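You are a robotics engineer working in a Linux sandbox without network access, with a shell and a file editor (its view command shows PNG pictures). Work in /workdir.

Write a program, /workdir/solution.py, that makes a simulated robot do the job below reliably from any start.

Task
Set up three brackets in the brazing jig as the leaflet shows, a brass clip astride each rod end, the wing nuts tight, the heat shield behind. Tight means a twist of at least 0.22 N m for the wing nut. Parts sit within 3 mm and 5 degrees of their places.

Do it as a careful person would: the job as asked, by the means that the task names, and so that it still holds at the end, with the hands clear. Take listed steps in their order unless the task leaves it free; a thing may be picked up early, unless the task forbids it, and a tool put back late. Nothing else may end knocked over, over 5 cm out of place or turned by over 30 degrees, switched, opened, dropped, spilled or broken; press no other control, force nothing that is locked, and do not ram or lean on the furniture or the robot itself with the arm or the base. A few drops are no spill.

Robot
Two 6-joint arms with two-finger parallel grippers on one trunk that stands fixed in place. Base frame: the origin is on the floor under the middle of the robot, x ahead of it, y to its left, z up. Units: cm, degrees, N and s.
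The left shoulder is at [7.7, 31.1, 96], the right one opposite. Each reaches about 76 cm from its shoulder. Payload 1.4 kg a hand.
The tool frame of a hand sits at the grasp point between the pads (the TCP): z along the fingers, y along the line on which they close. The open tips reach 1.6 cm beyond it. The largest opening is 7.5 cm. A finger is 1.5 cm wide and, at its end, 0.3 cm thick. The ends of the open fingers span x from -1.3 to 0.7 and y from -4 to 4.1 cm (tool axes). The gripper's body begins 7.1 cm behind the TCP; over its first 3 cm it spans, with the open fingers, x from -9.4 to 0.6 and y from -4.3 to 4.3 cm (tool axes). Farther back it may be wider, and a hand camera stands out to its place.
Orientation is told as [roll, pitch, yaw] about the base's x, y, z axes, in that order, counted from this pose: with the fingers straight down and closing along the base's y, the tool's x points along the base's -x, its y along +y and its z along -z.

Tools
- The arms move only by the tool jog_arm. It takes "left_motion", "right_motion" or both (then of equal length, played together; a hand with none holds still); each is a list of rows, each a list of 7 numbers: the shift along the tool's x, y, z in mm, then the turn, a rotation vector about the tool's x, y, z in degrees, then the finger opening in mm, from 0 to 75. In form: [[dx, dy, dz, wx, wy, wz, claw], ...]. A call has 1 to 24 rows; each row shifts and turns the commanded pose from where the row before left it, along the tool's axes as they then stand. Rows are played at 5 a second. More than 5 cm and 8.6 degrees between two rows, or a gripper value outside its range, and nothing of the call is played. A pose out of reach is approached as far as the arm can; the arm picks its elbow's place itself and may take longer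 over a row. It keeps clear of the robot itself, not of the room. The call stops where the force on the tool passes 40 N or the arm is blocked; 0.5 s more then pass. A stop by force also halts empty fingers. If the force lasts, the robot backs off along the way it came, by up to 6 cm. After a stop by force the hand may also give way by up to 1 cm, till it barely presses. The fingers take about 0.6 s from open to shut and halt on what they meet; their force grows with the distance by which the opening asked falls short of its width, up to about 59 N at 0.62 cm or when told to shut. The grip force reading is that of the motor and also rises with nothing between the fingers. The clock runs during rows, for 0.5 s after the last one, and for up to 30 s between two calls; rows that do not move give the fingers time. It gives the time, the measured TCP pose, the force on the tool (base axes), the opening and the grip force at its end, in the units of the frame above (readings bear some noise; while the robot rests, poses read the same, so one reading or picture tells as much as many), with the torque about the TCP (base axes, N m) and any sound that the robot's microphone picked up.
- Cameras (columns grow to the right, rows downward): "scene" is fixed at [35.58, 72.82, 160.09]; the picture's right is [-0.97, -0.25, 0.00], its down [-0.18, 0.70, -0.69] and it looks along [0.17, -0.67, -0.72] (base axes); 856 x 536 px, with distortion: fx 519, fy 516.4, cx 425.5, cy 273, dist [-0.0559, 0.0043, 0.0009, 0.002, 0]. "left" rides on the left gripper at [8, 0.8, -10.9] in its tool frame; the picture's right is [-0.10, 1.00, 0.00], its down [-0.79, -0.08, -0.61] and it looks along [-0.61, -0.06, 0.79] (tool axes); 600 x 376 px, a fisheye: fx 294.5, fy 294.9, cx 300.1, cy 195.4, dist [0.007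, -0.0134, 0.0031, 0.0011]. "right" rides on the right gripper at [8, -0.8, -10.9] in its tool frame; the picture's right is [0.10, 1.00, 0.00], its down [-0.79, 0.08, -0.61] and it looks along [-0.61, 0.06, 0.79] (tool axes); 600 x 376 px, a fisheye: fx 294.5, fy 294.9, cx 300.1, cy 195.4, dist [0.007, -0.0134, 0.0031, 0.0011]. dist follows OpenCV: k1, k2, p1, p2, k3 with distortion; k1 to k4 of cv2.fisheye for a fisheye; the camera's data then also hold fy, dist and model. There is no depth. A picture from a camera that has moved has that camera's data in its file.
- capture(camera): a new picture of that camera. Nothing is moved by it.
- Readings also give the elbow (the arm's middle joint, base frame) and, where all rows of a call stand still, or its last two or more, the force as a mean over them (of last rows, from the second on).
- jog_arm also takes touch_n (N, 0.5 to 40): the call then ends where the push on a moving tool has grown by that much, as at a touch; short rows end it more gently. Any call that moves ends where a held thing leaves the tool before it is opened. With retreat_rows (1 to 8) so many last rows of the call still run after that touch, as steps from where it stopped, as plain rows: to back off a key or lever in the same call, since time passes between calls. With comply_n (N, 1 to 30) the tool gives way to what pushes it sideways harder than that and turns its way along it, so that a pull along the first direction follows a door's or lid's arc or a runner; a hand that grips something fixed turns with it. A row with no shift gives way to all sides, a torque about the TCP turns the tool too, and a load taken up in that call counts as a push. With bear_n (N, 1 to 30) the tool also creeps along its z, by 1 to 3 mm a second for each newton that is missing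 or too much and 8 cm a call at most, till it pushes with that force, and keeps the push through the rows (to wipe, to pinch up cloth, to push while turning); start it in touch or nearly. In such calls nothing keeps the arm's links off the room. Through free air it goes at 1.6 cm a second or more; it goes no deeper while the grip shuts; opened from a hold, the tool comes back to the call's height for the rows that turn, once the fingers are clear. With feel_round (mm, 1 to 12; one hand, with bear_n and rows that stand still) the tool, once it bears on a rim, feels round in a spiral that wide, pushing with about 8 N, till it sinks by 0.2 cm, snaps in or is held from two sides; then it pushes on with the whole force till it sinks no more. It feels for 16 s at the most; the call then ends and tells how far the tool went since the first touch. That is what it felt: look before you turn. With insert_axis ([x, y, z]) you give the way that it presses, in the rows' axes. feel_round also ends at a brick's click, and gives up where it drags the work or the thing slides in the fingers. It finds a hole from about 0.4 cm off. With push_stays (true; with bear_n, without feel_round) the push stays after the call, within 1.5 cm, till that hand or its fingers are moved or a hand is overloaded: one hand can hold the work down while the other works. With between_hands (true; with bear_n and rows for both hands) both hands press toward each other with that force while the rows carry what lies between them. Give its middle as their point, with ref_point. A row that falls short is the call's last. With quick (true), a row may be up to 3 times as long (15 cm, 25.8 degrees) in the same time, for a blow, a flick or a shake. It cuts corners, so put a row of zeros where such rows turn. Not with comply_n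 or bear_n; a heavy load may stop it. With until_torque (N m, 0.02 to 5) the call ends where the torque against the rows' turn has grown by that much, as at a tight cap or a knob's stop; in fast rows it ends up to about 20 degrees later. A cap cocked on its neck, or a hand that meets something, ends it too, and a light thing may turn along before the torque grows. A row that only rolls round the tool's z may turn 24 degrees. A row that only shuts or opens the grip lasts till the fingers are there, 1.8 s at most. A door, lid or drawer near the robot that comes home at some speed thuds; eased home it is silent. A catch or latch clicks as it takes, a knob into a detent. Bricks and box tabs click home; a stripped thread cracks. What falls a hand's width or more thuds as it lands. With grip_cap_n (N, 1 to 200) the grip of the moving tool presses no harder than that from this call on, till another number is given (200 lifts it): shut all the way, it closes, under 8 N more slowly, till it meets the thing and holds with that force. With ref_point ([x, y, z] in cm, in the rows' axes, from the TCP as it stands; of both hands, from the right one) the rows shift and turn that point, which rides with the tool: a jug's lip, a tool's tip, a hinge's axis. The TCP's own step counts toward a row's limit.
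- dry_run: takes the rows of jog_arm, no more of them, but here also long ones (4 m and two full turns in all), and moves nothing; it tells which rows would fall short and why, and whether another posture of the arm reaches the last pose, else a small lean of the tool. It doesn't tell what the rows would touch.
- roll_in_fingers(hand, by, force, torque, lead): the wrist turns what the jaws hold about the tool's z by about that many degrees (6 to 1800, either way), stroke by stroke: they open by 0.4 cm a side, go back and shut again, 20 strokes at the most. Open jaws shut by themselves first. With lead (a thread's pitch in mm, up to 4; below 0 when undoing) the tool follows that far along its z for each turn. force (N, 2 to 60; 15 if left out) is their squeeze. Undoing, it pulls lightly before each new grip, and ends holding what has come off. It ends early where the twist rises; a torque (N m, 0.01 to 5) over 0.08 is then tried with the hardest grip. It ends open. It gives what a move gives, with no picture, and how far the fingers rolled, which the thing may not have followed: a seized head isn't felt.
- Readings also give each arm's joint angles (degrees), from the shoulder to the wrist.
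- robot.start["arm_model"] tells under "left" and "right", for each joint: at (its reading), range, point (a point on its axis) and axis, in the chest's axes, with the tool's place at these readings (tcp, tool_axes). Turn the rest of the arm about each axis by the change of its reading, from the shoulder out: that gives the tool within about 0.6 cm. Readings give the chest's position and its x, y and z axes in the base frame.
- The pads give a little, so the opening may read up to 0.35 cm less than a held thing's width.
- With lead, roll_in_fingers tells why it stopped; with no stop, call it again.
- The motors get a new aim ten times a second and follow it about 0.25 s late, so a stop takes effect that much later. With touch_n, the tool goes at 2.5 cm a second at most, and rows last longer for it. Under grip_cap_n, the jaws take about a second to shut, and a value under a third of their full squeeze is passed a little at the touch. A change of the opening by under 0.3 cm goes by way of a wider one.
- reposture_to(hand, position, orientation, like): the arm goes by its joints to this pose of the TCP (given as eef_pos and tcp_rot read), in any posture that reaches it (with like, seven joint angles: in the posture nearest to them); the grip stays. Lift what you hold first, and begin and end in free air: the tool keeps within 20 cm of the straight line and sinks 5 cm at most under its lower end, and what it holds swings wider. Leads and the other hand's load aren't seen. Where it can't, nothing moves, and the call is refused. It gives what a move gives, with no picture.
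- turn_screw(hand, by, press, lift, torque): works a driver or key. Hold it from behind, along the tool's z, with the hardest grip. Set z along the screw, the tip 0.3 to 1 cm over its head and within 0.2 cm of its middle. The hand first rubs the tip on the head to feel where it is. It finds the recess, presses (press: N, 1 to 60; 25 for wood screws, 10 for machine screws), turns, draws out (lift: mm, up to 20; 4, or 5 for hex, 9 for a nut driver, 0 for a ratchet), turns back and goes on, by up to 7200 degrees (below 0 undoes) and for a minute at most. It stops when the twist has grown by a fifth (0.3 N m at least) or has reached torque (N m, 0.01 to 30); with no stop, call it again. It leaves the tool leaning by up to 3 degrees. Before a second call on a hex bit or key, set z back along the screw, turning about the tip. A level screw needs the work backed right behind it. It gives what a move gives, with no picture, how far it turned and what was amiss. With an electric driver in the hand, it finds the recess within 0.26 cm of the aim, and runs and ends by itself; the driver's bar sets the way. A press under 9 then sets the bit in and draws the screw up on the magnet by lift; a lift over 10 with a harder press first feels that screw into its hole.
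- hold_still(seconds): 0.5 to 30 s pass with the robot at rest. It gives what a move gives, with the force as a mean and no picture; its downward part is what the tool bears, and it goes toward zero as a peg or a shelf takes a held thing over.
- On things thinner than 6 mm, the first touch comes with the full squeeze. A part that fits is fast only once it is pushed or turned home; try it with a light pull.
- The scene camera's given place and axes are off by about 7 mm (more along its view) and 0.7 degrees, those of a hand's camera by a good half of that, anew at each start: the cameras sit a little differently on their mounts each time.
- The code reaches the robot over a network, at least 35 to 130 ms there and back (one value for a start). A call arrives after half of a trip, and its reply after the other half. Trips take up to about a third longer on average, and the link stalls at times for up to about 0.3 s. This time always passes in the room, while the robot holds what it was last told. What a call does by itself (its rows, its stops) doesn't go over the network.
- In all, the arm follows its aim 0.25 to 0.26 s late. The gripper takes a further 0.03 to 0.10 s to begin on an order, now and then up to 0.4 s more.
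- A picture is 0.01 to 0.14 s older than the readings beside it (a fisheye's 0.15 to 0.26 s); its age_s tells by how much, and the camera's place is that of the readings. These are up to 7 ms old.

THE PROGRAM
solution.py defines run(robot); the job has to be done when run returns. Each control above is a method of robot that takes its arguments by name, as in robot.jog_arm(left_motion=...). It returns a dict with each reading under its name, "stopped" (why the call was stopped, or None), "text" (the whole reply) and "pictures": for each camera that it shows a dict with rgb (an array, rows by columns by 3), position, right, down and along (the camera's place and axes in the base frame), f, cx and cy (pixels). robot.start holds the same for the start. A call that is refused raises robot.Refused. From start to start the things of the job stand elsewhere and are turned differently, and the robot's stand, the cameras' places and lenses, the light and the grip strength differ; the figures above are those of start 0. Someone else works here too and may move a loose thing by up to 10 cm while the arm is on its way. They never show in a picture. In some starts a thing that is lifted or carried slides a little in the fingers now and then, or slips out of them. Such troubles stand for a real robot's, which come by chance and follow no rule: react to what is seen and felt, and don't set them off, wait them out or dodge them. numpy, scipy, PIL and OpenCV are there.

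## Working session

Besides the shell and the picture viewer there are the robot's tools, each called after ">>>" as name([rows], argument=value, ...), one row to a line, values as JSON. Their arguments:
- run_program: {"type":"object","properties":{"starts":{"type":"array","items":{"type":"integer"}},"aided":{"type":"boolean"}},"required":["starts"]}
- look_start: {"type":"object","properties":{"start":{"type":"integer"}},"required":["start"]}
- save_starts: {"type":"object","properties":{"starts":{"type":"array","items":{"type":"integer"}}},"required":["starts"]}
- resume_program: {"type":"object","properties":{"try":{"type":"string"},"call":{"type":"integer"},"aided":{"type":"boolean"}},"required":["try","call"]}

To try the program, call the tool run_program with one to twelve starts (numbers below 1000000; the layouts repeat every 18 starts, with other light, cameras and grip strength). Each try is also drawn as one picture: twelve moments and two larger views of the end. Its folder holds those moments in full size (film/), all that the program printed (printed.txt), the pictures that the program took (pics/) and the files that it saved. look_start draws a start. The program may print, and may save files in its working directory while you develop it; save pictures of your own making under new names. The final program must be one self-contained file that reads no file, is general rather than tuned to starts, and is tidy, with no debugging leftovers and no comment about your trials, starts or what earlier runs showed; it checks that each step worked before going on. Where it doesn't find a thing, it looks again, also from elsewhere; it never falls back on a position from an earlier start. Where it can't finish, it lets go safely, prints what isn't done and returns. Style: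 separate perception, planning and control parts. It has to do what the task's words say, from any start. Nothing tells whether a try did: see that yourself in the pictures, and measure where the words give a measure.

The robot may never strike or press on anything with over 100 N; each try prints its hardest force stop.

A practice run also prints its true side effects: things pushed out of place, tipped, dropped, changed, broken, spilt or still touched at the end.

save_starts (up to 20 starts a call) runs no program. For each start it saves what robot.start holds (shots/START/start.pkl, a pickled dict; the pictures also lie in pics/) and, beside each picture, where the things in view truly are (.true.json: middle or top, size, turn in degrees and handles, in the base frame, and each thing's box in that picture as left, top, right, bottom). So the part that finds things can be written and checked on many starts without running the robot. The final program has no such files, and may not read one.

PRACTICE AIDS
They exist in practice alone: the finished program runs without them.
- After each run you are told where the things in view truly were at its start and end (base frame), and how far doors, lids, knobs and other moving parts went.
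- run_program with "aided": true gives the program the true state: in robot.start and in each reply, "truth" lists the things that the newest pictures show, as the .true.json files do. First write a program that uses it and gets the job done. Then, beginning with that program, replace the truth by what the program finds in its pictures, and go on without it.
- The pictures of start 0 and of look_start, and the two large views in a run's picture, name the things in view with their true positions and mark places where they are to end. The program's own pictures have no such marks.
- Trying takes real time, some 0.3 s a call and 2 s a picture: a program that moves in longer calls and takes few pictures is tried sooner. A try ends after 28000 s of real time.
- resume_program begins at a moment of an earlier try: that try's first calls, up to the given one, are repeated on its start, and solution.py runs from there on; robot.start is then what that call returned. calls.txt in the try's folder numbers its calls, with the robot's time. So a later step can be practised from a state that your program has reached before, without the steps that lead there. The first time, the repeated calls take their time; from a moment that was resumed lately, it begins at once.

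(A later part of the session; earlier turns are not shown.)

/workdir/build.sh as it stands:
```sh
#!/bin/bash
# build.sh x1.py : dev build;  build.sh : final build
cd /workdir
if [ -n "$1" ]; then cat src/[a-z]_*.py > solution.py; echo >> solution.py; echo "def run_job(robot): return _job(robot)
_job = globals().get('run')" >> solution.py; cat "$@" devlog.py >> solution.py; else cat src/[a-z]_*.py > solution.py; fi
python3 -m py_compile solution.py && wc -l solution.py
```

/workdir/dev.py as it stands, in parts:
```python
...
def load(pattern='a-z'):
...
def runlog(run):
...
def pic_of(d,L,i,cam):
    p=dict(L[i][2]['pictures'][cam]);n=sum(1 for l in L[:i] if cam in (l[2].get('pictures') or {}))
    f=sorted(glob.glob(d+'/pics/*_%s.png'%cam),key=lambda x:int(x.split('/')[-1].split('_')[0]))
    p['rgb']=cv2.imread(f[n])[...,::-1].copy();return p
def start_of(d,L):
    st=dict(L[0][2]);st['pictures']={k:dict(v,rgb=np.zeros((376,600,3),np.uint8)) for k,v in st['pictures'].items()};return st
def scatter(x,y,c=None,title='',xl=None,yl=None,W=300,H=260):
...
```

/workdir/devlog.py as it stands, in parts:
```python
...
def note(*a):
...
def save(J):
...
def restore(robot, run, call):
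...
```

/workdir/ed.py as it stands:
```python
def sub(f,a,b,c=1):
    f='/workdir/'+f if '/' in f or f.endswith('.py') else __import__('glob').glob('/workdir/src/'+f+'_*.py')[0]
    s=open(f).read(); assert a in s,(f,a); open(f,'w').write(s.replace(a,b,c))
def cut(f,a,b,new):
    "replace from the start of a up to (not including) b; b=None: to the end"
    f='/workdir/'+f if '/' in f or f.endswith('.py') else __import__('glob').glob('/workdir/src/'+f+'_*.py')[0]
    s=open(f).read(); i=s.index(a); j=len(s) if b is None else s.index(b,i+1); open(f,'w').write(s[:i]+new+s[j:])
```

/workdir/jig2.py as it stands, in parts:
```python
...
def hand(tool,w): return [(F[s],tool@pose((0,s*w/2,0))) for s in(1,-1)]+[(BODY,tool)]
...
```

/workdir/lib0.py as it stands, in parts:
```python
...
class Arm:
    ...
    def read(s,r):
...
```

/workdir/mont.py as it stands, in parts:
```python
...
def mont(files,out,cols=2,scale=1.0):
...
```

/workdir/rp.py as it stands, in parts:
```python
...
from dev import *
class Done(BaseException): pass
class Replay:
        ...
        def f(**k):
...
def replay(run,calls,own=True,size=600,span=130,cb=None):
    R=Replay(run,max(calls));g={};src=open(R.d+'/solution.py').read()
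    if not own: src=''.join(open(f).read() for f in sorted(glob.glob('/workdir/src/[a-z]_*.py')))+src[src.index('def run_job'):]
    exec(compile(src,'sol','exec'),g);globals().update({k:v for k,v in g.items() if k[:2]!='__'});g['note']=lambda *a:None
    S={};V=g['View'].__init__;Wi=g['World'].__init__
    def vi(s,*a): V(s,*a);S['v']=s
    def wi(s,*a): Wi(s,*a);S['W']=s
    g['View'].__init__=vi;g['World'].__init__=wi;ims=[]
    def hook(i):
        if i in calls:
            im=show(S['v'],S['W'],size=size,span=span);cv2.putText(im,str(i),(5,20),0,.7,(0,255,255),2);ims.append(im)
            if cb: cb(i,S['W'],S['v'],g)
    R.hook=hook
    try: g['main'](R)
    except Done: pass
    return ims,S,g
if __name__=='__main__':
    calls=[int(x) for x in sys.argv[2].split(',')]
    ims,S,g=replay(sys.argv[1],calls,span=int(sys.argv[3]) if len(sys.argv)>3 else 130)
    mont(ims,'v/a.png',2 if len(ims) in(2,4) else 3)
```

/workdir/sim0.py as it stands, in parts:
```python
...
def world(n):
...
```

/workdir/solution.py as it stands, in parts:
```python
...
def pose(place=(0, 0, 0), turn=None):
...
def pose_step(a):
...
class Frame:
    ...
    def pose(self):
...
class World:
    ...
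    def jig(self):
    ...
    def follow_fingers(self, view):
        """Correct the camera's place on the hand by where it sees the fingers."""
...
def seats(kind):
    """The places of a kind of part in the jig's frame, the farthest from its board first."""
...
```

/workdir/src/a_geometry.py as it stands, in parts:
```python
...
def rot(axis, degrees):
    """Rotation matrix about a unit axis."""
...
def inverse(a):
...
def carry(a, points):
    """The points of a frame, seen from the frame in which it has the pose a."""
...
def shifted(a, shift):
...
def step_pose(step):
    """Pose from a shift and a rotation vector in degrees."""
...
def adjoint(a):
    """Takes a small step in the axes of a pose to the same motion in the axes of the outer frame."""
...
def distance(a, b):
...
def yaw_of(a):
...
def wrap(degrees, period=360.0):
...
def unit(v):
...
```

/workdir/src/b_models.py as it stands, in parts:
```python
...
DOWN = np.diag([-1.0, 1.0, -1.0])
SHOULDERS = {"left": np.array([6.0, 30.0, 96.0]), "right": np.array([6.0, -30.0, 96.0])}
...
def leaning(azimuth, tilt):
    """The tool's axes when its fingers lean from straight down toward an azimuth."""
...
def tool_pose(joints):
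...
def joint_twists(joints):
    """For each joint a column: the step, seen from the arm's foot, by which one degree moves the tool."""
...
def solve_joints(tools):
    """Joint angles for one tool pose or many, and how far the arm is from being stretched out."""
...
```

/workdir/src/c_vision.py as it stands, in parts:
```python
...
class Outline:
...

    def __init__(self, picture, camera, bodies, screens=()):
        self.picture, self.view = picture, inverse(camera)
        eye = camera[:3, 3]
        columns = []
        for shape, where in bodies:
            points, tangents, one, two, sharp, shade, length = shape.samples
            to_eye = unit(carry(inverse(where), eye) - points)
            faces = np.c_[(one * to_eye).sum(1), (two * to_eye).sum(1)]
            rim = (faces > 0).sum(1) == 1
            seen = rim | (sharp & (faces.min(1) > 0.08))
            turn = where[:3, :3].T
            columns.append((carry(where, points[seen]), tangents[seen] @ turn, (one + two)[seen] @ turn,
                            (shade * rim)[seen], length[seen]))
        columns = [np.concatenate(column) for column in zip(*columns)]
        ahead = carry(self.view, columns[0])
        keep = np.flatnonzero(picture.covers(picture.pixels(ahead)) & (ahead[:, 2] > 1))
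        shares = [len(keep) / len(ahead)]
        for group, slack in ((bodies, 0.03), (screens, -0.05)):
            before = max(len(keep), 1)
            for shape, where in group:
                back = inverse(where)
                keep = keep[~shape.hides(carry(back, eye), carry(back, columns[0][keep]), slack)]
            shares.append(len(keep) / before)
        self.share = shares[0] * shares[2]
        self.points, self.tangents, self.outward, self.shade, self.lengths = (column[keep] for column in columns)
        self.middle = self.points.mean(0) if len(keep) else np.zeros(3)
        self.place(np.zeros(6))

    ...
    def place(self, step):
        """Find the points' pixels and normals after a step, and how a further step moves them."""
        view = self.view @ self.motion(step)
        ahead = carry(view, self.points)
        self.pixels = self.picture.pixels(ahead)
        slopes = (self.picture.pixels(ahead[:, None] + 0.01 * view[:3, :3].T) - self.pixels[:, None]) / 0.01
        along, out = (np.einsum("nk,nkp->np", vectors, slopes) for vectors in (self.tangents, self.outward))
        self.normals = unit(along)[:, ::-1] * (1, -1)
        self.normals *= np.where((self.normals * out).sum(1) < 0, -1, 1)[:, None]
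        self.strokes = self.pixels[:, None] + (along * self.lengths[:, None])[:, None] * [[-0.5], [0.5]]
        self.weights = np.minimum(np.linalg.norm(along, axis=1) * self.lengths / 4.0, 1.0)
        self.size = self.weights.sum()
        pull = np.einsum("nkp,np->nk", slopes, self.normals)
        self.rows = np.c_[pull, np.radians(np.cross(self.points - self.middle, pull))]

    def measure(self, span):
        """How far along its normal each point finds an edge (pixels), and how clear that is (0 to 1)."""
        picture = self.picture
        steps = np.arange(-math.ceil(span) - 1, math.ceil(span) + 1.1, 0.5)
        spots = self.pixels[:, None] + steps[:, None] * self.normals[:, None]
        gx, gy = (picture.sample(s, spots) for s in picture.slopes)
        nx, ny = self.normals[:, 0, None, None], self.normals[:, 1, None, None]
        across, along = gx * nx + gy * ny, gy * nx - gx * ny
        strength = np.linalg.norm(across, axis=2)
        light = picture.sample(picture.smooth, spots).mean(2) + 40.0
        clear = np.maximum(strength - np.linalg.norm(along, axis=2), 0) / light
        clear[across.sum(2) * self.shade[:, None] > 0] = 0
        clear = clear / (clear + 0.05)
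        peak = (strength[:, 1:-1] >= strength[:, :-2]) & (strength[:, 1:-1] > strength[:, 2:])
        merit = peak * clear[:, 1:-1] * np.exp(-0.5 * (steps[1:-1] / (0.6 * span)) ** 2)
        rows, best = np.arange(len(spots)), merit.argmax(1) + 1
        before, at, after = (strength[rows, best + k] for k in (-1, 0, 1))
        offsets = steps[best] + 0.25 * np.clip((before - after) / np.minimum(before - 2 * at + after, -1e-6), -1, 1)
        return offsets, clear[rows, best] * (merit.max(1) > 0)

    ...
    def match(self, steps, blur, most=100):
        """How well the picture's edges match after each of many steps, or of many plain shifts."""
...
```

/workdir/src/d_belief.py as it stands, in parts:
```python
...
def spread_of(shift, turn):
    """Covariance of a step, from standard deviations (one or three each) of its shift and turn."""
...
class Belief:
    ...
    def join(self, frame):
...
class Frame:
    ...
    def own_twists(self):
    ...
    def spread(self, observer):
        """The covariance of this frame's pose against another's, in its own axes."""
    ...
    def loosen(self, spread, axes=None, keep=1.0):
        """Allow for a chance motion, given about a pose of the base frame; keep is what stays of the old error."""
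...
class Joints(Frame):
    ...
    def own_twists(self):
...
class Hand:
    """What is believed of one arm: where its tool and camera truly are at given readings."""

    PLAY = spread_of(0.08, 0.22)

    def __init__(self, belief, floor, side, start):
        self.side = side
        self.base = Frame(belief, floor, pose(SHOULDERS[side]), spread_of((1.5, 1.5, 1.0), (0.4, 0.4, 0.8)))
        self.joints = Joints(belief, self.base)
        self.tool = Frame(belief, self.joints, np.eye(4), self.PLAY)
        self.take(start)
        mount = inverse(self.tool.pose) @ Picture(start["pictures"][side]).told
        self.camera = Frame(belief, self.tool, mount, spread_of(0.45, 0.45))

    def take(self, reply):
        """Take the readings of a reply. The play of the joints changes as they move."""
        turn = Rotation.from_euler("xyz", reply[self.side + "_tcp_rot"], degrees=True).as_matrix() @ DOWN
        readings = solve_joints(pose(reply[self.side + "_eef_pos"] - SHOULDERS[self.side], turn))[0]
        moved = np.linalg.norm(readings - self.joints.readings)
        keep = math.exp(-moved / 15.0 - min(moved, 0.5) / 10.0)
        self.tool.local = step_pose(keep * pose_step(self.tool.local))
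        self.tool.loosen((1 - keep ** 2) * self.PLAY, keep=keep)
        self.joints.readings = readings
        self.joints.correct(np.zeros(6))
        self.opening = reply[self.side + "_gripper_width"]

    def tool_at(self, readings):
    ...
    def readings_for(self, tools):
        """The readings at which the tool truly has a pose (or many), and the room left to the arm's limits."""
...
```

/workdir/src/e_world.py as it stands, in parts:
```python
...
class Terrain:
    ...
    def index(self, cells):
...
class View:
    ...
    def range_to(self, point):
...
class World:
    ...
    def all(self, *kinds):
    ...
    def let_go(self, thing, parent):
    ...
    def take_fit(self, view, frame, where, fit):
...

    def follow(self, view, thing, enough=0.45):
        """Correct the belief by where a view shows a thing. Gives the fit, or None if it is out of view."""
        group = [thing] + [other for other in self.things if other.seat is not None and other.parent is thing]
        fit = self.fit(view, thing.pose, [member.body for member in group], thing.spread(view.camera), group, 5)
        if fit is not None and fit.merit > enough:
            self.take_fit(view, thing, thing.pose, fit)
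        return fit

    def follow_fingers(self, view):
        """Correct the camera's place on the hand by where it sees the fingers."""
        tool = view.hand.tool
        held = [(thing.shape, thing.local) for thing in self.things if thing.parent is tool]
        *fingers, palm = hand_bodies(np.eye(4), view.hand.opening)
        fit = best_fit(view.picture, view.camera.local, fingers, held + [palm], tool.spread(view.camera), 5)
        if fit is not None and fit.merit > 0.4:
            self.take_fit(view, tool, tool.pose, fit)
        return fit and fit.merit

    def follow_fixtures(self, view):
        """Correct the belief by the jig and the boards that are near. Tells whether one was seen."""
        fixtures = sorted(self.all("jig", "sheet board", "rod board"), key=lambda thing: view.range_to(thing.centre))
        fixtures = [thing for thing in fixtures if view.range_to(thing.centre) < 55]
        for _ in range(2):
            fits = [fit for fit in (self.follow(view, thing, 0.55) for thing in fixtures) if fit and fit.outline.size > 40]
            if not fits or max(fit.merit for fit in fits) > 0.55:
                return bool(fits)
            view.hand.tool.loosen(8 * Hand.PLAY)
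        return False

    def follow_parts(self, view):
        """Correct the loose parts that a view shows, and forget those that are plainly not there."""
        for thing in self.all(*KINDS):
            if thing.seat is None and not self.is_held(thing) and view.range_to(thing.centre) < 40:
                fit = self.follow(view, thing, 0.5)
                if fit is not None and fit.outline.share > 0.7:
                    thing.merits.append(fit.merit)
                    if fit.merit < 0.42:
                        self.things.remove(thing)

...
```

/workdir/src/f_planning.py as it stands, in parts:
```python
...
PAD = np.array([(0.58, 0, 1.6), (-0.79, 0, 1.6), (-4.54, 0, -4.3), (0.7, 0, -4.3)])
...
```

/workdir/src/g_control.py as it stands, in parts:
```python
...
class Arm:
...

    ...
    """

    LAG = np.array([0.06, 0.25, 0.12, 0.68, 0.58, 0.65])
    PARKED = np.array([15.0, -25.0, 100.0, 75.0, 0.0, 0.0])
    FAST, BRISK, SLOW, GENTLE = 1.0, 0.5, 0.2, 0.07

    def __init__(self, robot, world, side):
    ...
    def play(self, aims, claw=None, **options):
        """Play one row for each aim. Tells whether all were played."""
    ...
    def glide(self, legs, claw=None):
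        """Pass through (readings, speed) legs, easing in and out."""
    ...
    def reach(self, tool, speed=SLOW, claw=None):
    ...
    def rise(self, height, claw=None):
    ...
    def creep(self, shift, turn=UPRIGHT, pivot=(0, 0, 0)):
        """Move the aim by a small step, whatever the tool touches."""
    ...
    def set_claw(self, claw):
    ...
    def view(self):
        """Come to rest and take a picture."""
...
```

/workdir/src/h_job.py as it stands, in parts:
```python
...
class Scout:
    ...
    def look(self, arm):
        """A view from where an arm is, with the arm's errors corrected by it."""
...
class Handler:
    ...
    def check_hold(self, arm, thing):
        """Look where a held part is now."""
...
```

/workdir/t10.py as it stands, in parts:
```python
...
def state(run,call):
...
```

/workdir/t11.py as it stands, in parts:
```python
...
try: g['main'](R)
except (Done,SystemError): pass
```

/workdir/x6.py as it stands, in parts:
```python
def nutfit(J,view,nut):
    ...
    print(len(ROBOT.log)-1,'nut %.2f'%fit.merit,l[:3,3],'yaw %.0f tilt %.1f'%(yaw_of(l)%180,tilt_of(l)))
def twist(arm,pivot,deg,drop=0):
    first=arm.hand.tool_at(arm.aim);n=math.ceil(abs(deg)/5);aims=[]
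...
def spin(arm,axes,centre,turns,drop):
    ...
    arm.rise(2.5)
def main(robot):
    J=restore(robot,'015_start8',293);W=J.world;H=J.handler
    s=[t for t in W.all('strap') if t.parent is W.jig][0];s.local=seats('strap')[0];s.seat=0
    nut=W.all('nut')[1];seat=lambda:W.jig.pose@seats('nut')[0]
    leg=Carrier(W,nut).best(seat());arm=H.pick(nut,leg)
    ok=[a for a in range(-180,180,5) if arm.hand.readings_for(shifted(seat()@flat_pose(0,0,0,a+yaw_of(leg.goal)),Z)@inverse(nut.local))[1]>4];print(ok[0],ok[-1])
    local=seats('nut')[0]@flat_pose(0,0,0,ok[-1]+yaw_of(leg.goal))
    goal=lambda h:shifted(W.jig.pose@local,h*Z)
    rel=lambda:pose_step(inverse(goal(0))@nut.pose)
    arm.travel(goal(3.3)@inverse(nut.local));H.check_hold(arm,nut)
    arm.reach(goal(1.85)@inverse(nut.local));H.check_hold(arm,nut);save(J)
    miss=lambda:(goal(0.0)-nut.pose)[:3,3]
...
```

View /workdir/v/a.png

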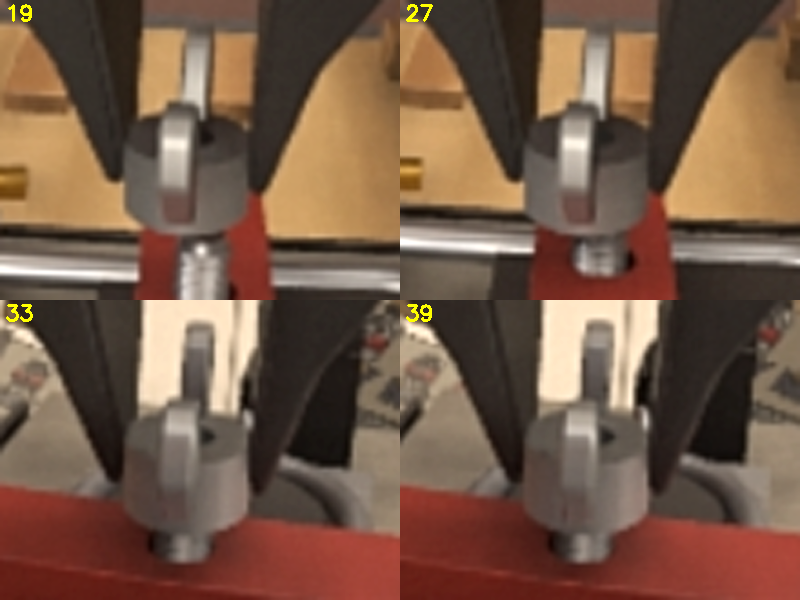

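```bash
cd /workdir; python3 - <<'E'
from ed import *
sub('dev.py',"p['rgb']=cv2.imread(f[n])","n+=len(f)-sum(1 for l in L if cam in (l[2].get('pictures') or {}))\n    p['rgb']=cv2.imread(f[n])")
sub('dev.py',"st['pictures'].items()};return st","(st.get('pictures') or {}).items()};return st")
sub('rp.py',"    def wi(s,*a): Wi(s,*a);S['W']=s\n","    def wi(s,*a): Wi(s,*a);S['W']=s\n    rs=g['restore']\n    def re(*a):\n        S['J']=rs(*a);S['W']=S['J'].world;return S['J']\n    g['restore']=re;g['ROBOT']=type('L',(),{'log':[0]});g['save']=lambda J:0;g['print']=lambda *a:0\n")
sub('rp.py',"    except Done: pass\n    return ims","    except (Done,SystemError): pass\n    if R.i<=max(calls): hook(R.i)\n    return ims")
E
python3 rp.py 017_start8 19,27,33,39 200
```

```text
(no output)
```

View /workdir/v/a.png

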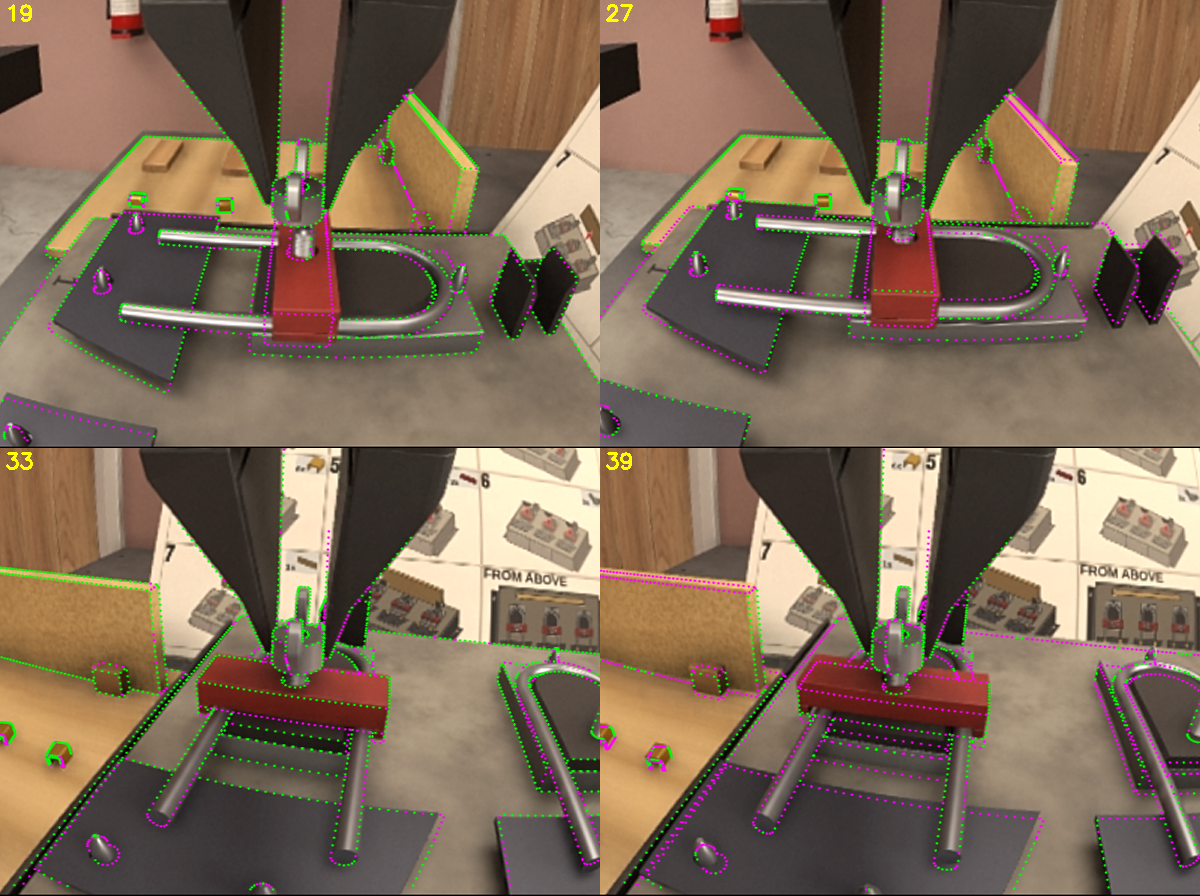

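```bash
cd /workdir; python3 - <<'E'
from ed import *
sub('c','''    """

    def __init__(self, picture, camera, bodies, screens=()):''','''    """

    MODEL_ERROR = 0.03

    def __init__(self, picture, camera, bodies, screens=()):''')
sub('c','''        pull = np.einsum("nkp,np->nk", slopes, self.normals)
''','''        self.slack = np.hypot(1.0, self.MODEL_ERROR * self.picture.focal[0] / np.linalg.norm(ahead, axis=1))
        pull = np.einsum("nkp,np->nk", slopes, self.normals / self.slack[:, None])
''')
sub('c','''        """How far along its normal each point finds an edge (pixels), and how clear that is (0 to 1)."""''','''        """How far along its normal each point finds an edge (in units of its slack), and how clear that is (0 to 1)."""''')
sub('c',"steps[:, None] * self.normals[:, None]","steps[:, None] * (self.normals * self.slack[:, None])[:, None]")
cut('e','    def follow(self, view, thing, enough','    def follow_fingers','''    def match(self, view, thing, extra=0.0):
        """The fit of a thing in a view, given some more doubt than the belief has."""
        return self.fit(view, thing.pose, [thing.body], thing.spread(view.camera) + extra, [thing], 5)

    def follow(self, view, thing, enough=0.45):
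        """Correct the belief by where a view shows a thing. Gives the fit, or None if it is out of view."""
        fit = self.match(view, thing)
        if fit is not None and fit.merit > enough:
            self.take_fit(view, thing, thing.pose, fit)
        return fit

''')
cut('e','    def follow_fixtures','    def follow_parts','''    def follow_fixtures(self, view):
        """Correct the belief by the jig and the boards that are near. A load may have bent the arm further than usual."""
        tool = view.hand.tool
        fixtures = sorted(self.all("jig", "sheet board", "rod board"), key=lambda thing: view.range_to(thing.centre))
        for thing in fixtures:
            fit = self.match(view, thing) if view.range_to(thing.centre) < 55 else None
            if fit is not None and thing is fixtures[0] and fit.outline.size > 40:
                to_own = adjoint(inverse(thing.pose) @ tool.pose)
                wider = self.match(view, thing, to_own @ Hand.BEND @ to_own.T)
                note("fix", thing.kind, fit.merit, wider.merit)
                if wider.merit > fit.merit + 0.04:
                    tool.loosen(Hand.BEND)
                    fit = wider
            if fit is not None and fit.merit > 0.55:
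                self.take_fit(view, thing, thing.pose, fit)

''')
sub('d',"    PLAY = spread_of(0.08, 0.22)\n","    PLAY = spread_of(0.08, 0.22)\n    BEND = spread_of(0.3, 0.7)\n")
sub('rp.py',"g['note']=lambda *a:None","g['note']=lambda *a:NOTED.append((R.i,a))")
sub('rp.py',"class Done(","NOTED=[]\nclass Done(")
sub('rp.py',"ims,S,g=replay(sys.argv[1],calls,","ims,S,g=replay(sys.argv[1],calls,own=len(sys.argv)<5,")
sub('rp.py',"    mont(ims,'v/a.png',2","    if len(sys.argv)>4: print(' | '.join('%d '%i+' '.join('%.2f'%x if isinstance(x,float) else str(x) for x in a) for i,a in NOTED if a[0] in sys.argv[4]))\n    mont(ims,'v/a.png',2")
E
python3 rp.py 017_start8 19,27,33,39 200 fix
```

```text
diverged at 26 hold_still jog_arm
4 fix rod board 0.80 0.88 | 7 fix rod board 0.84 0.86 | 13 fix rod board 0.85 0.88 | 16 fix jig 0.75 0.80 | 19 fix jig 0.76 0.77
```

```bash
cd /workdir; cat > looks.py <<'E'
"""looks.py RUN: replay a run with its own code and store the belief before each look; looks(RUN) yields them under the new code"""
from dev import *
import rp,io,os
def make(run):
    R=rp.Replay(run,10**9);g={};src=open(R.d+'/solution.py').read();exec(src,g);g['note']=lambda *a:None;g['save']=lambda J:0;g['print']=lambda *a:0
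    g['ROBOT']=type('L',(),{'log':[0]});S={};out={};Ji=g['Job'].__init__;rs=g['restore'];ff=g['World'].follow_fingers
    def ji(s,*a): S['J']=s;Ji(s,*a)
    def re(*a): S['J']=rs(*a);return S['J']
    def f(s,v): out[R.i]=(v.hand.side,g['dumps'](S['J']));return ff(s,v)
    g['Job'].__init__=ji;g['restore']=re;g['World'].follow_fingers=f
    try: g['main'](R)
    except (rp.Done,SystemError): pass
    pickle.dump(out,open(R.d+'/looks.pkl','wb'))
G=load();G['note']=lambda *a:None
def looks(run,calls=None):
    d,L,N=runlog(run)
    if not os.path.exists(d+'/looks.pkl'): make(run)
    class U(pickle.Unpickler):
        def persistent_load(s,p): return G['SHAPES'][p[1]] if p[0]=='shape' else None if p[0]=='robot' else G.get(p[1],type('X',(),{}))
    for i,(side,b) in pickle.load(open(d+'/looks.pkl','rb')).items():
        if calls is None or i in calls:
            J=U(io.BytesIO(b)).load();yield i,J,G['View'](pic_of(d,L,i,side),J.world.hands[side])
def show(v,W,size=600,span=150):
    rp.__dict__.update({k:x for k,x in G.items() if k[0]!='_'});return rp.show(v,W,size=size,span=span)
if __name__=='__main__': make(sys.argv[1])
E
(python3 looks.py 015_start8; python3 looks.py 015_start0) & (python3 looks.py 015_start17;  python3 looks.py 017_start8; python3 looks.py 016_start8); wait
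cat > t13.py <<'E'
from looks import *
globals().update({k:v for k,v in G.items() if k[0]!='_'})
G['note']=lambda *a:print(*['%.2f'%x if isinstance(x,float) else x for x in a[1:]],end=' ')
ims=[]
for i,J,v in looks('017_start8',[19,27,33,39]):
    W=J.world;print(i,end=' ');W.follow_fingers(v);W.follow_fixtures(v);nut=W.all('nut')[1];W.follow(v,nut);print(pose_step(inverse(W.jig.pose@seats('nut')[0])@nut.pose)[:3]);ims.append(show(v,W,span=200))
mont(ims,'v/a.png',2)
E
python3 t13.py
```

```text
19 jig 0.74 0.77 [-0.22  0.03  1.56]
27 jig 0.68 0.76 [-0.21 -0.01  0.99]
33 jig 0.78 0.80 [0.19 0.04 0.64]
39 jig 0.44 0.70 [0.17 0.05 0.69]
```

```bash
cd /workdir; python3 - <<'E'
s=open('x6.py').read()
s=s[:s.index('def main')]+'''def main(robot):
    J=restore(robot,'017_start8',326);W=J.world;H=J.handler;arm=J.arms['right'];nut=arm.held;seat=lambda:W.jig.pose@seats('nut')[0]
    H.check_hold(arm,nut)
    arm.creep(.5*Z);W.let_go(nut,W.jig);arm.set_claw(3.5)
    off=seat()[:3,3]-arm.hand.base.pose[:3,3];axes=leaning(math.degrees(math.atan2(off[1],off[0])),30)
    arm.rise(2.2);arm.reach(pose(seat()[:3,3]+3.3*Z-axes@PAD[0],axes))
    nutfit(J,J.scout.look(arm),nut)
    for k in range(4):
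        c=seat()[:3,3].copy();c[2]=nut.pose[2,3]+1.05
        spin(arm,axes,c,2,.25);arm.reach(pose(seat()[:3,3]+3.0*Z-axes@PAD[0],axes),claw=3.5);nutfit(J,J.scout.look(arm),nut);save(J)
'''
open('x6.py','w').write(s)
E
./build.sh x6.py
```

```text
1838 solution.py
```

>>> resume_program(try="017_start8", call=326)

```text
start 8: the program ran to its end; ended at 530 s after 37 calls; force stops 0; side effects: none; picture: runs/018_start8/film.png
truly, at the start (base frame, cm): sheet offcut middle [36.5, 33.6, 75.9], turned -88.0 degrees; bent rod middle [57.3, -30.9, 76.2], turned -93.0 degrees; clamp strap middle [45.3, -48.4, 75.6], turned 123.0 degrees; brass clip middle [37.1, 24.3, 75.3], turned -90.0 degrees; brass clip middle [37.1, 19.5, 75.3], turned -97.0 degrees; sheet offcut middle [44.5, 33.6, 75.9], turned -93.0 degrees; bent rod middle [56.7, -39.1, 76.2], turned -96.0 degrees; clamp strap middle [36.8, -8.6, 74.7], turned -72.0 degrees; brass clip middle [44.6, 24.3, 75.3], turned -83.0 degrees; brass clip middle [44.6, 19.5, 75.3], turned -90.0 degrees; sheet offcut middle [52.5, 33.7, 75.9], turned -89.0 degrees; bent rod middle [56.2, -47.3, 76.2], turned -92.0 degrees; clamp strap middle [43.1, -55.8, 74.7], turned -158.0 degrees; brass clip middle [52.1, 24.4, 75.3], turned -76.0 degrees; brass clip middle [52.1, 19.6, 75.3], turned -83.0 degrees; heat shield middle [61.0, 28.6, 78.7], turned -90.0 degrees
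truly, at the end (base frame, cm): sheet offcut middle [44.4, -17.2, 82.1], turned -90.0 degrees; bent rod middle [50.5, -17.1, 82.5], turned -90.0 degrees; clamp strap middle [50.7, 6.0, 83.1], turned 91.0 degrees; brass clip middle [37.1, 24.3, 75.3], turned -90.0 degrees; brass clip middle [37.1, 19.5, 75.3], turned -97.0 degrees; sheet offcut middle [44.4, -5.6, 82.1], turned -90.0 degrees; bent rod middle [50.5, -5.6, 82.5], turned -90.0 degrees; clamp strap middle [36.8, -8.6, 74.7], turned -72.0 degrees; brass clip middle [44.6, 24.3, 75.3], turned -83.0 degrees; brass clip middle [44.6, 19.5, 75.3], turned -90.0 degrees; sheet offcut middle [44.4, 5.9, 82.1], turned -89.0 degrees; bent rod middle [50.5, 5.9, 82.5], turned -90.0 degrees; clamp strap middle [43.1, -55.8, 74.7], turned -158.0 degrees; brass clip middle [52.1, 24.4, 75.3], turned -76.0 degrees; brass clip middle [52.1, 19.6, 75.3], turned -83.0 degrees; heat shield middle [61.0, 28.6, 78.7], turned -90.0 degrees
9 nut 0.75 [0.15 0.08 0.67] yaw 6 tilt 0.6
spun [-0.12  0.18  0.02] None
16 nut 0.76 [0.12 0.06 0.65] yaw 135 tilt 0.7
spun [-0.12  0.14 -0.06] None
23 nut 0.71 [0.1  0.08 0.64] yaw 60 tilt 0.8
spun [0.74 0.49 0.58] None
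30 nut 0.77 [0.11 0.07 0.64] yaw 33 tilt 0.5
spun [1.08 0.35 0.57] None
37 nut 0.77 [0.11 0.06 0.64] yaw 28 tilt 0.3
real 128 cpu 5 calls 38
```

```bash
cd /workdir; python3 - <<'E'
s=open('x6.py').read()
s=s[:s.index('def main')]+'''def main(robot):
    J=restore(robot,'018_start8',342);W=J.world;H=J.handler;arm=J.arms['right'];seat=lambda:W.jig.pose@seats('nut')[0]
    nut=min(W.all('nut'),key=lambda t:distance(t.pose,seat()))
    off=seat()[:3,3]-arm.hand.base.pose[:3,3];axes=leaning(math.degrees(math.atan2(off[1],off[0])),30)
    c=seat()[:3,3]+1.7*Z;ref=PAD[0]+axes.T@(.35*unit(axes[:,2]*(1,1,0)))
    P=lambda a:pose(c+(1.5*math.cos(math.radians(a)),1.4*math.sin(math.radians(a)),0)-axes@ref,axes)
    arm.reach(shifted(P(225),2*Z),claw=0);arm.reach(P(225))
    for a in range(195,-300,-30):
        arm.glide([(arm.hand.readings_for(P(a))[0],.3)])
        p=carry(arm.tool,ref)-c;print(a,'at %.0f r %.2f z %.2f'%(math.degrees(math.atan2(p[1],p[0])),np.hypot(*p[:2]),p[2]),np.array(arm.reply['right_wrist_force']),end=' ')
        if a%60==15: nutfit(J,J.scout.look(arm),nut)
        else: print()
    arm.rise(2.5)
'''
open('x6.py','w').write(s)
E
./build.sh x6.py
```

```text
1841 solution.py
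```

>>> resume_program(try="018_start8", call=342)

```text
start 8: the program ran to its end; ended at 541 s after 38 calls; force stops 0; side effects: none; picture: runs/019_start8/film.png
truly, at the start (base frame, cm): sheet offcut middle [36.5, 33.6, 75.9], turned -88.0 degrees; bent rod middle [57.3, -30.9, 76.2], turned -93.0 degrees; clamp strap middle [45.3, -48.4, 75.6], turned 123.0 degrees; brass clip middle [37.1, 24.3, 75.3], turned -90.0 degrees; brass clip middle [37.1, 19.5, 75.3], turned -97.0 degrees; sheet offcut middle [44.5, 33.6, 75.9], turned -93.0 degrees; bent rod middle [56.7, -39.1, 76.2], turned -96.0 degrees; clamp strap middle [36.8, -8.6, 74.7], turned -72.0 degrees; brass clip middle [44.6, 24.3, 75.3], turned -83.0 degrees; brass clip middle [44.6, 19.5, 75.3], turned -90.0 degrees; sheet offcut middle [52.5, 33.7, 75.9], turned -89.0 degrees; bent rod middle [56.2, -47.3, 76.2], turned -92.0 degrees; clamp strap middle [43.1, -55.8, 74.7], turned -158.0 degrees; brass clip middle [52.1, 24.4, 75.3], turned -76.0 degrees; brass clip middle [52.1, 19.6, 75.3], turned -83.0 degrees; heat shield middle [61.0, 28.6, 78.7], turned -90.0 degrees
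truly, at the end (base frame, cm): sheet offcut middle [44.4, -17.2, 82.1], turned -90.0 degrees; bent rod middle [50.5, -17.1, 82.5], turned -90.0 degrees; clamp strap middle [50.7, 6.0, 83.1], turned 91.0 degrees; brass clip middle [37.1, 24.3, 75.3], turned -90.0 degrees; brass clip middle [37.1, 19.5, 75.3], turned -97.0 degrees; sheet offcut middle [44.4, -5.6, 82.1], turned -90.0 degrees; bent rod middle [50.5, -5.6, 82.5], turned -90.0 degrees; clamp strap middle [36.8, -8.6, 74.7], turned -72.0 degrees; brass clip middle [44.6, 24.3, 75.3], turned -83.0 degrees; brass clip middle [44.6, 19.5, 75.3], turned -90.0 degrees; sheet offcut middle [44.4, 5.9, 82.1], turned -89.0 degrees; bent rod middle [50.5, 5.9, 82.5], turned -90.0 degrees; clamp strap middle [43.1, -55.8, 74.7], turned -158.0 degrees; brass clip middle [52.1, 24.4, 75.3], turned -76.0 degrees; brass clip middle [52.1, 19.6, 75.3], turned -83.0 degrees; heat shield middle [61.0, 28.6, 78.7], turned -90.0 degrees
195 at -172 r 1.63 z 0.19 [-4.7 -4.5  0.5] 5 nut 0.79 [0.09 0.08 0.7 ] yaw 133 tilt 0.7
165 at 163 r 1.77 z 0.01 [-7.1 -9.3 -0.8] 
135 at 161 r 1.94 z -0.23 [-10.1 -10.4  -1.1] 9 nut 0.67 [0.09 0.06 0.7 ] yaw 133 tilt 0.8
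105 at 146 r 1.59 z -0.28 [-10.3  -9.2  -0.1] 
75 at 111 r 1.22 z -0.10 [-11.2  -7.3  -1.3] 13 nut 0.76 [0.08 0.05 0.69] yaw 83 tilt 0.8
45 at 63 r 1.41 z -0.13 [5.  6.3 4. ] 
15 at 53 r 1.40 z -0.07 [-8.8 -2.7 -5.6] 17 nut 0.72 [0.06 0.03 0.68] yaw 40 tilt 0.8
-15 at 44 r 1.31 z 0.03 [ 8.3 13.4 -1.8] 
-45 at 33 r 0.86 z 0.25 [ 4.1  8.5 -1.2] 21 nut 0.75 [0.07 0.02 0.67] yaw 22 tilt 0.3
-75 at -73 r 1.47 z 0.03 [ 0.1  0.6 -2.6] 
-105 at -107 r 1.47 z -0.04 [ 8.8  6.7 -0.3] 25 nut 0.80 [0.06 0.04 0.68] yaw 23 tilt 0.6
-135 at -139 r 1.50 z 0.00 [9.2 5.8 0.5] 
-165 at -146 r 1.30 z 0.18 [5.3 2.1 2.7] 29 nut 0.79 [0.06 0.04 0.69] yaw 22 tilt 0.5
-195 at -151 r 1.27 z 0.22 [ -5.4 -11.3   1.6] 
-225 at -172 r 0.87 z -0.01 [ -5.8 -12.6   1.1] 33 nut 0.69 [0.07 0.05 0.67] yaw 3 tilt 0.3
-255 at -170 r 0.41 z -0.10 [ -7.7 -12.1   1.1] 
-285 at 89 r 1.39 z 0.01 [-9.7 -9.  -1.4] 37 nut 0.75 [0.08 0.04 0.66] yaw 2 tilt 0.4
real 113 cpu 8 calls 39
```

```bash
cd /workdir
cat t8.py; cat > t14.py <<'E'
from t10 import *
J,g=state('018_start8',342);globals().update({k:v for k,v in g.items() if k[0]!='_'})
d,L,N=runlog('019_start8');arm=J.arms['right'];aim=tool_pose(arm.aim)
for i,(n,k,r) in enumerate(L):
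    if n!='jog_arm': continue
    for row in k['right_motion']: aim=aim@step_pose(np.array(row[:6])/(10,10,10,1,1,1))
    turn=Rotation.from_euler('xyz',r['right_tcp_rot'],degrees=True).as_matrix()@DOWN;T=pose(np.array(r['right_eef_pos'])-SHOULDERS['right'],turn)
    q=solve_joints(T)[0];dq=solve_joints(aim)[0]-q;tip=carry(T,PAD[0]);tw=joint_twists(q);Jt=tw[:3]+np.radians(np.cross(tw[3:].T,tip)).T
    print(i,dq,carry(aim,PAD[0])-tip,np.array(r['right_wrist_force']),np.array(r['right_moment']))
print(q);print(Jt)
E
python3 t14.py
```

```text
from dev import *
globals().update(load('a-d'))
def series(run):
    d,L,N=runlog(run);cmd={};out=[]
    for i,(n,k,r) in enumerate(L):
        if n=='reposture_to':
            cmd[k['hand']]=pose(np.array(k['position'])-SHOULDERS[k['hand']],Rotation.from_euler('xyz',k['orientation'],degrees=True).as_matrix()@DOWN);last=k['hand'];way=None
        if n=='jog_arm':
            s='left' if 'left_motion' in k else 'right';last=s;way=[cmd[s]]
            for row in k[s+'_motion']: cmd[s]=cmd[s]@step_pose(np.array(row[:6])/(10,10,10,1,1,1));way.append(cmd[s])
        if n in('hold_still','jog_arm'):
            s=last;T=pose(np.array(r[s+'_eef_pos'])-SHOULDERS[s],Rotation.from_euler('xyz',r[s+'_tcp_rot'],degrees=True).as_matrix()@DOWN)
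            out.append((i,n,s,solve_joints(cmd[s])[0],solve_joints(T)[0],(T-cmd[s])[:3,3],r,None if way is None else solve_joints(np.array(way))[0]))
    return out
if __name__=='__main__':
  lo,hi=map(int,sys.argv[2:4])
  for i,n,s,a,q,e,r,w in series(sys.argv[1]):
    if lo<=i<=hi and n=='hold_still': print(i,s[0],'q',q.round(1),'aim-q',a-q,'dlast',w[-1]-w[max(0,len(w)-5)],'F',np.array(r[s+'_wrist_force']),'short' if 'short' in L[i-1][2]['text'] else '') if (L:=runlog(sys.argv[1])[1]) else 0
1 [-0.21 -0.42  0.47 -1.11  0.59 -0.75] [0.29 0.14 0.31] [8.4 8.3 1.1] [-0.08  0.06 -0.12]
2 [-0.24  0.17  0.78 -1.48  0.57 -0.63] [ 0.24  0.06 -0.37] [-0.3 -0.1  2.6] [-0.06  0.08 -0.07]
3 [-0.15  0.54 -0.27 -0.5   0.    0.42] [ 0.26  0.08 -0.25] [-4.7 -4.5  0.5] [-0.07  0.05  0.05]
6 [-0.1   0.45 -0.34  0.37 -0.44  0.57] [ 0.07 -0.19 -0.29] [-7.1 -9.3 -0.8] [ 0.06 -0.07  0.07]
7 [-0.08  0.33 -0.04 -1.34 -0.58  0.49] [ 0.54  0.19 -0.06] [-10.1 -10.4  -1.1] [ 0.04 -0.06  0.13]
10 [-0.18  0.39 -0.14 -2.01 -0.51  0.23] [0.84 0.33 0.06] [-10.3  -9.2  -0.1] [0.07 0.03 0.05]
11 [-0.29  0.43 -0.07 -2.2  -0.46 -0.8 ] [1.   0.21 0.01] [-11.2  -7.3  -1.3] [-0.05  0.02 -0.09]
14 [-0.27 -0.17  0.63 -1.66 -1.12 -1.  ] [ 0.81 -0.26  0.09] [5.  6.3 4. ] [ 0.    0.15 -0.04]
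15 [-0.37 -0.48  0.61 -1.02 -2.33 -1.6 ] [ 0.99 -0.82  0.3 ] [-8.8 -2.7 -5.6] [ 0.05 -0.06 -0.11]
18 [-0.65 -0.47  0.17  0.33 -2.94 -1.83] [ 1.   -1.45  0.3 ] [ 8.3 13.4 -1.8] [ 0.04  0.02 -0.07]
19 [-0.67 -0.48  0.51  0.53 -2.94 -1.56] [ 0.81 -1.6   0.05] [ 4.1  8.5 -1.2] [ 0.11 -0.06 -0.09]
22 [-0.07 -0.25  0.14 -0.71 -0.79 -0.62] [ 0.45 -0.13  0.3 ] [ 0.1  0.6 -2.6] [ 0.05  0.06 -0.01]
23 [-0.18 -0.07 -0.31 -0.42 -0.28  0.25] [0.41 0.02 0.34] [ 8.8  6.7 -0.3] [0.   0.09 0.06]
26 [-0.09 -0.08 -0.2  -0.5  -0.06  0.43] [0.29 0.15 0.29] [9.2 5.8 0.5] [-0.05  0.05  0.09]
27 [ 0.1   0.47 -0.74  0.56  1.01  0.78] [-0.28  0.4  -0.11] [5.3 2.1 2.7] [-0.06  0.04  0.04]
30 [ 0.32  0.7  -0.23 -0.27  2.9   1.24] [-0.8   1.09 -0.51] [ -5.4 -11.3   1.6] [ 0.03 -0.1  -0.01]
31 [ 0.32  0.38  0.05 -0.9   2.82  1.41] [-0.66  1.2  -0.28] [ -5.8 -12.6   1.1] [ 0.08 -0.05  0.04]
34 [ 0.3   0.57 -0.29 -1.49  3.47  1.28] [-0.5   1.59 -0.17] [ -7.7 -12.1   1.1] [-0.04 -0.12  0.01]
35 [-0.11  0.04  0.63 -1.23  0.53  0.46] [ 0.12  0.23 -0.21] [-9.7 -9.  -1.4] [-0.11  0.01  0.03]
38 [-0.08  0.46 -0.35  0.59  0.28  0.45] [-0.16 -0.07 -0.34] [-9.4 -8.9 -2.2] [-0.02 -0.08  0.09]
[41.73 53.66 45.64 47.07 -0.58 -1.39]
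[[-0.68 -0.08 -0.29 -0.31 -0.21 -0.06]
 [ 0.76 -0.08 -0.26 -0.28  0.24  0.06]
 [ 0.   -0.99 -0.61 -0.18 -0.   -0.  ]]
```

```bash
cd /workdir; python3 - <<'E'
from ed import *
sub('g','''    PARKED =''','''    STIFFNESS = np.array([80.0, 80.0, 80.0, 10.0, 10.0, 10.0])
    PARKED =''')
sub('g','''    def take(self, reply):''','''    def compliance(self, point):
        """How far a point that rides with the tool gives way for each newton."""
        twists = self.hand.joints.own_twists()
        levers = np.degrees(twists[:3]) + np.cross(twists[3:].T, point).T
        return levers / self.STIFFNESS @ levers.T / 100

    def take(self, reply):''')
s=open('x6.py').read()
s=s[:s.index('def twist')]+'''def crank(arm,axis,bottom,angle,degrees):
    hand=arm.hand;off=axis-hand.base.pose[:3,3];tilt=30;axes=leaning(math.degrees(math.atan2(off[1],off[0])),tilt)
    ref=PAD[0]+axes.T@(.26*unit(axes[:,2]*(1,1,0)));first=angle
    def at(a,shift=0):
        h=max(bottom+(a-first)/360*.125,axis[2])+.55
        return hand.readings_for(pose(np.r_[axis[:2],h]+1.35*rot(Z,a)@X+shift-axes@ref,axes))[0]
    ahead=lambda a:rot(Z,a-90)@X
    arm.reach(shifted(hand.tool_at(at(angle)),2*Z),claw=0);arm.reach(hand.tool_at(at(angle,.2*rot(Z,angle)@X)))
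    C=arm.compliance(axis);push=0.;step=60
    while first-angle<degrees and push<5.5:
        aims=[]
        for a in angle-np.arange(30,step+1,30):
            lag=np.clip((at(a-10)-at(a+10))/.3,-1,1)*arm.LAG
            aims.append(at(a,C@ahead(a)*push)+lag)
        arm.play(aims)
        p=carry(arm.tool,ref)-axis;now=angle-step/2+wrap(math.degrees(math.atan2(p[1],p[0]))-angle+step/2)
        F=np.linalg.solve(C,carry(hand.tool_at(arm.aim-lag),ref)-carry(arm.tool,ref))
        went=angle-now;angle=now
        print('%d>%.0f r%.1f z%.1f P%.1f F%.1f,%.1f,%.1f'%(step,went,np.hypot(*p[:2]),p[2],push,F@ahead(now),F@rot(Z,now)@X,F[2]),end=' | ')
        if went>step/2: push,step=max(F@ahead(now),.8),90
        else: push,step=max(push,F@ahead(now))+.5,30
    arm.glide([(arm.readings+at(angle+15)-at(angle),.2)]);arm.rise(2.5);print(first-angle)
    return axes
def main(robot):
    J=restore(robot,'018_start8',342);W=J.world;H=J.handler;arm=J.arms['right'];seat=lambda:W.jig.pose@seats('nut')[0]
    nut=min(W.all('nut'),key=lambda t:distance(t.pose,seat()))
    for k in range(3):
        axes=crank(arm,seat()[:3,3],nut.pose[2,3],yaw_of(nut.pose)+90,900)
        arm.reach(pose(seat()[:3,3]+3.0*Z-axes@PAD[0],axes),claw=3.5);nutfit(J,J.scout.look(arm),nut);save(J)
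'''
open('x6.py','w').write(s)
E
./build.sh x6.py
```

```text
1850 solution.py
```

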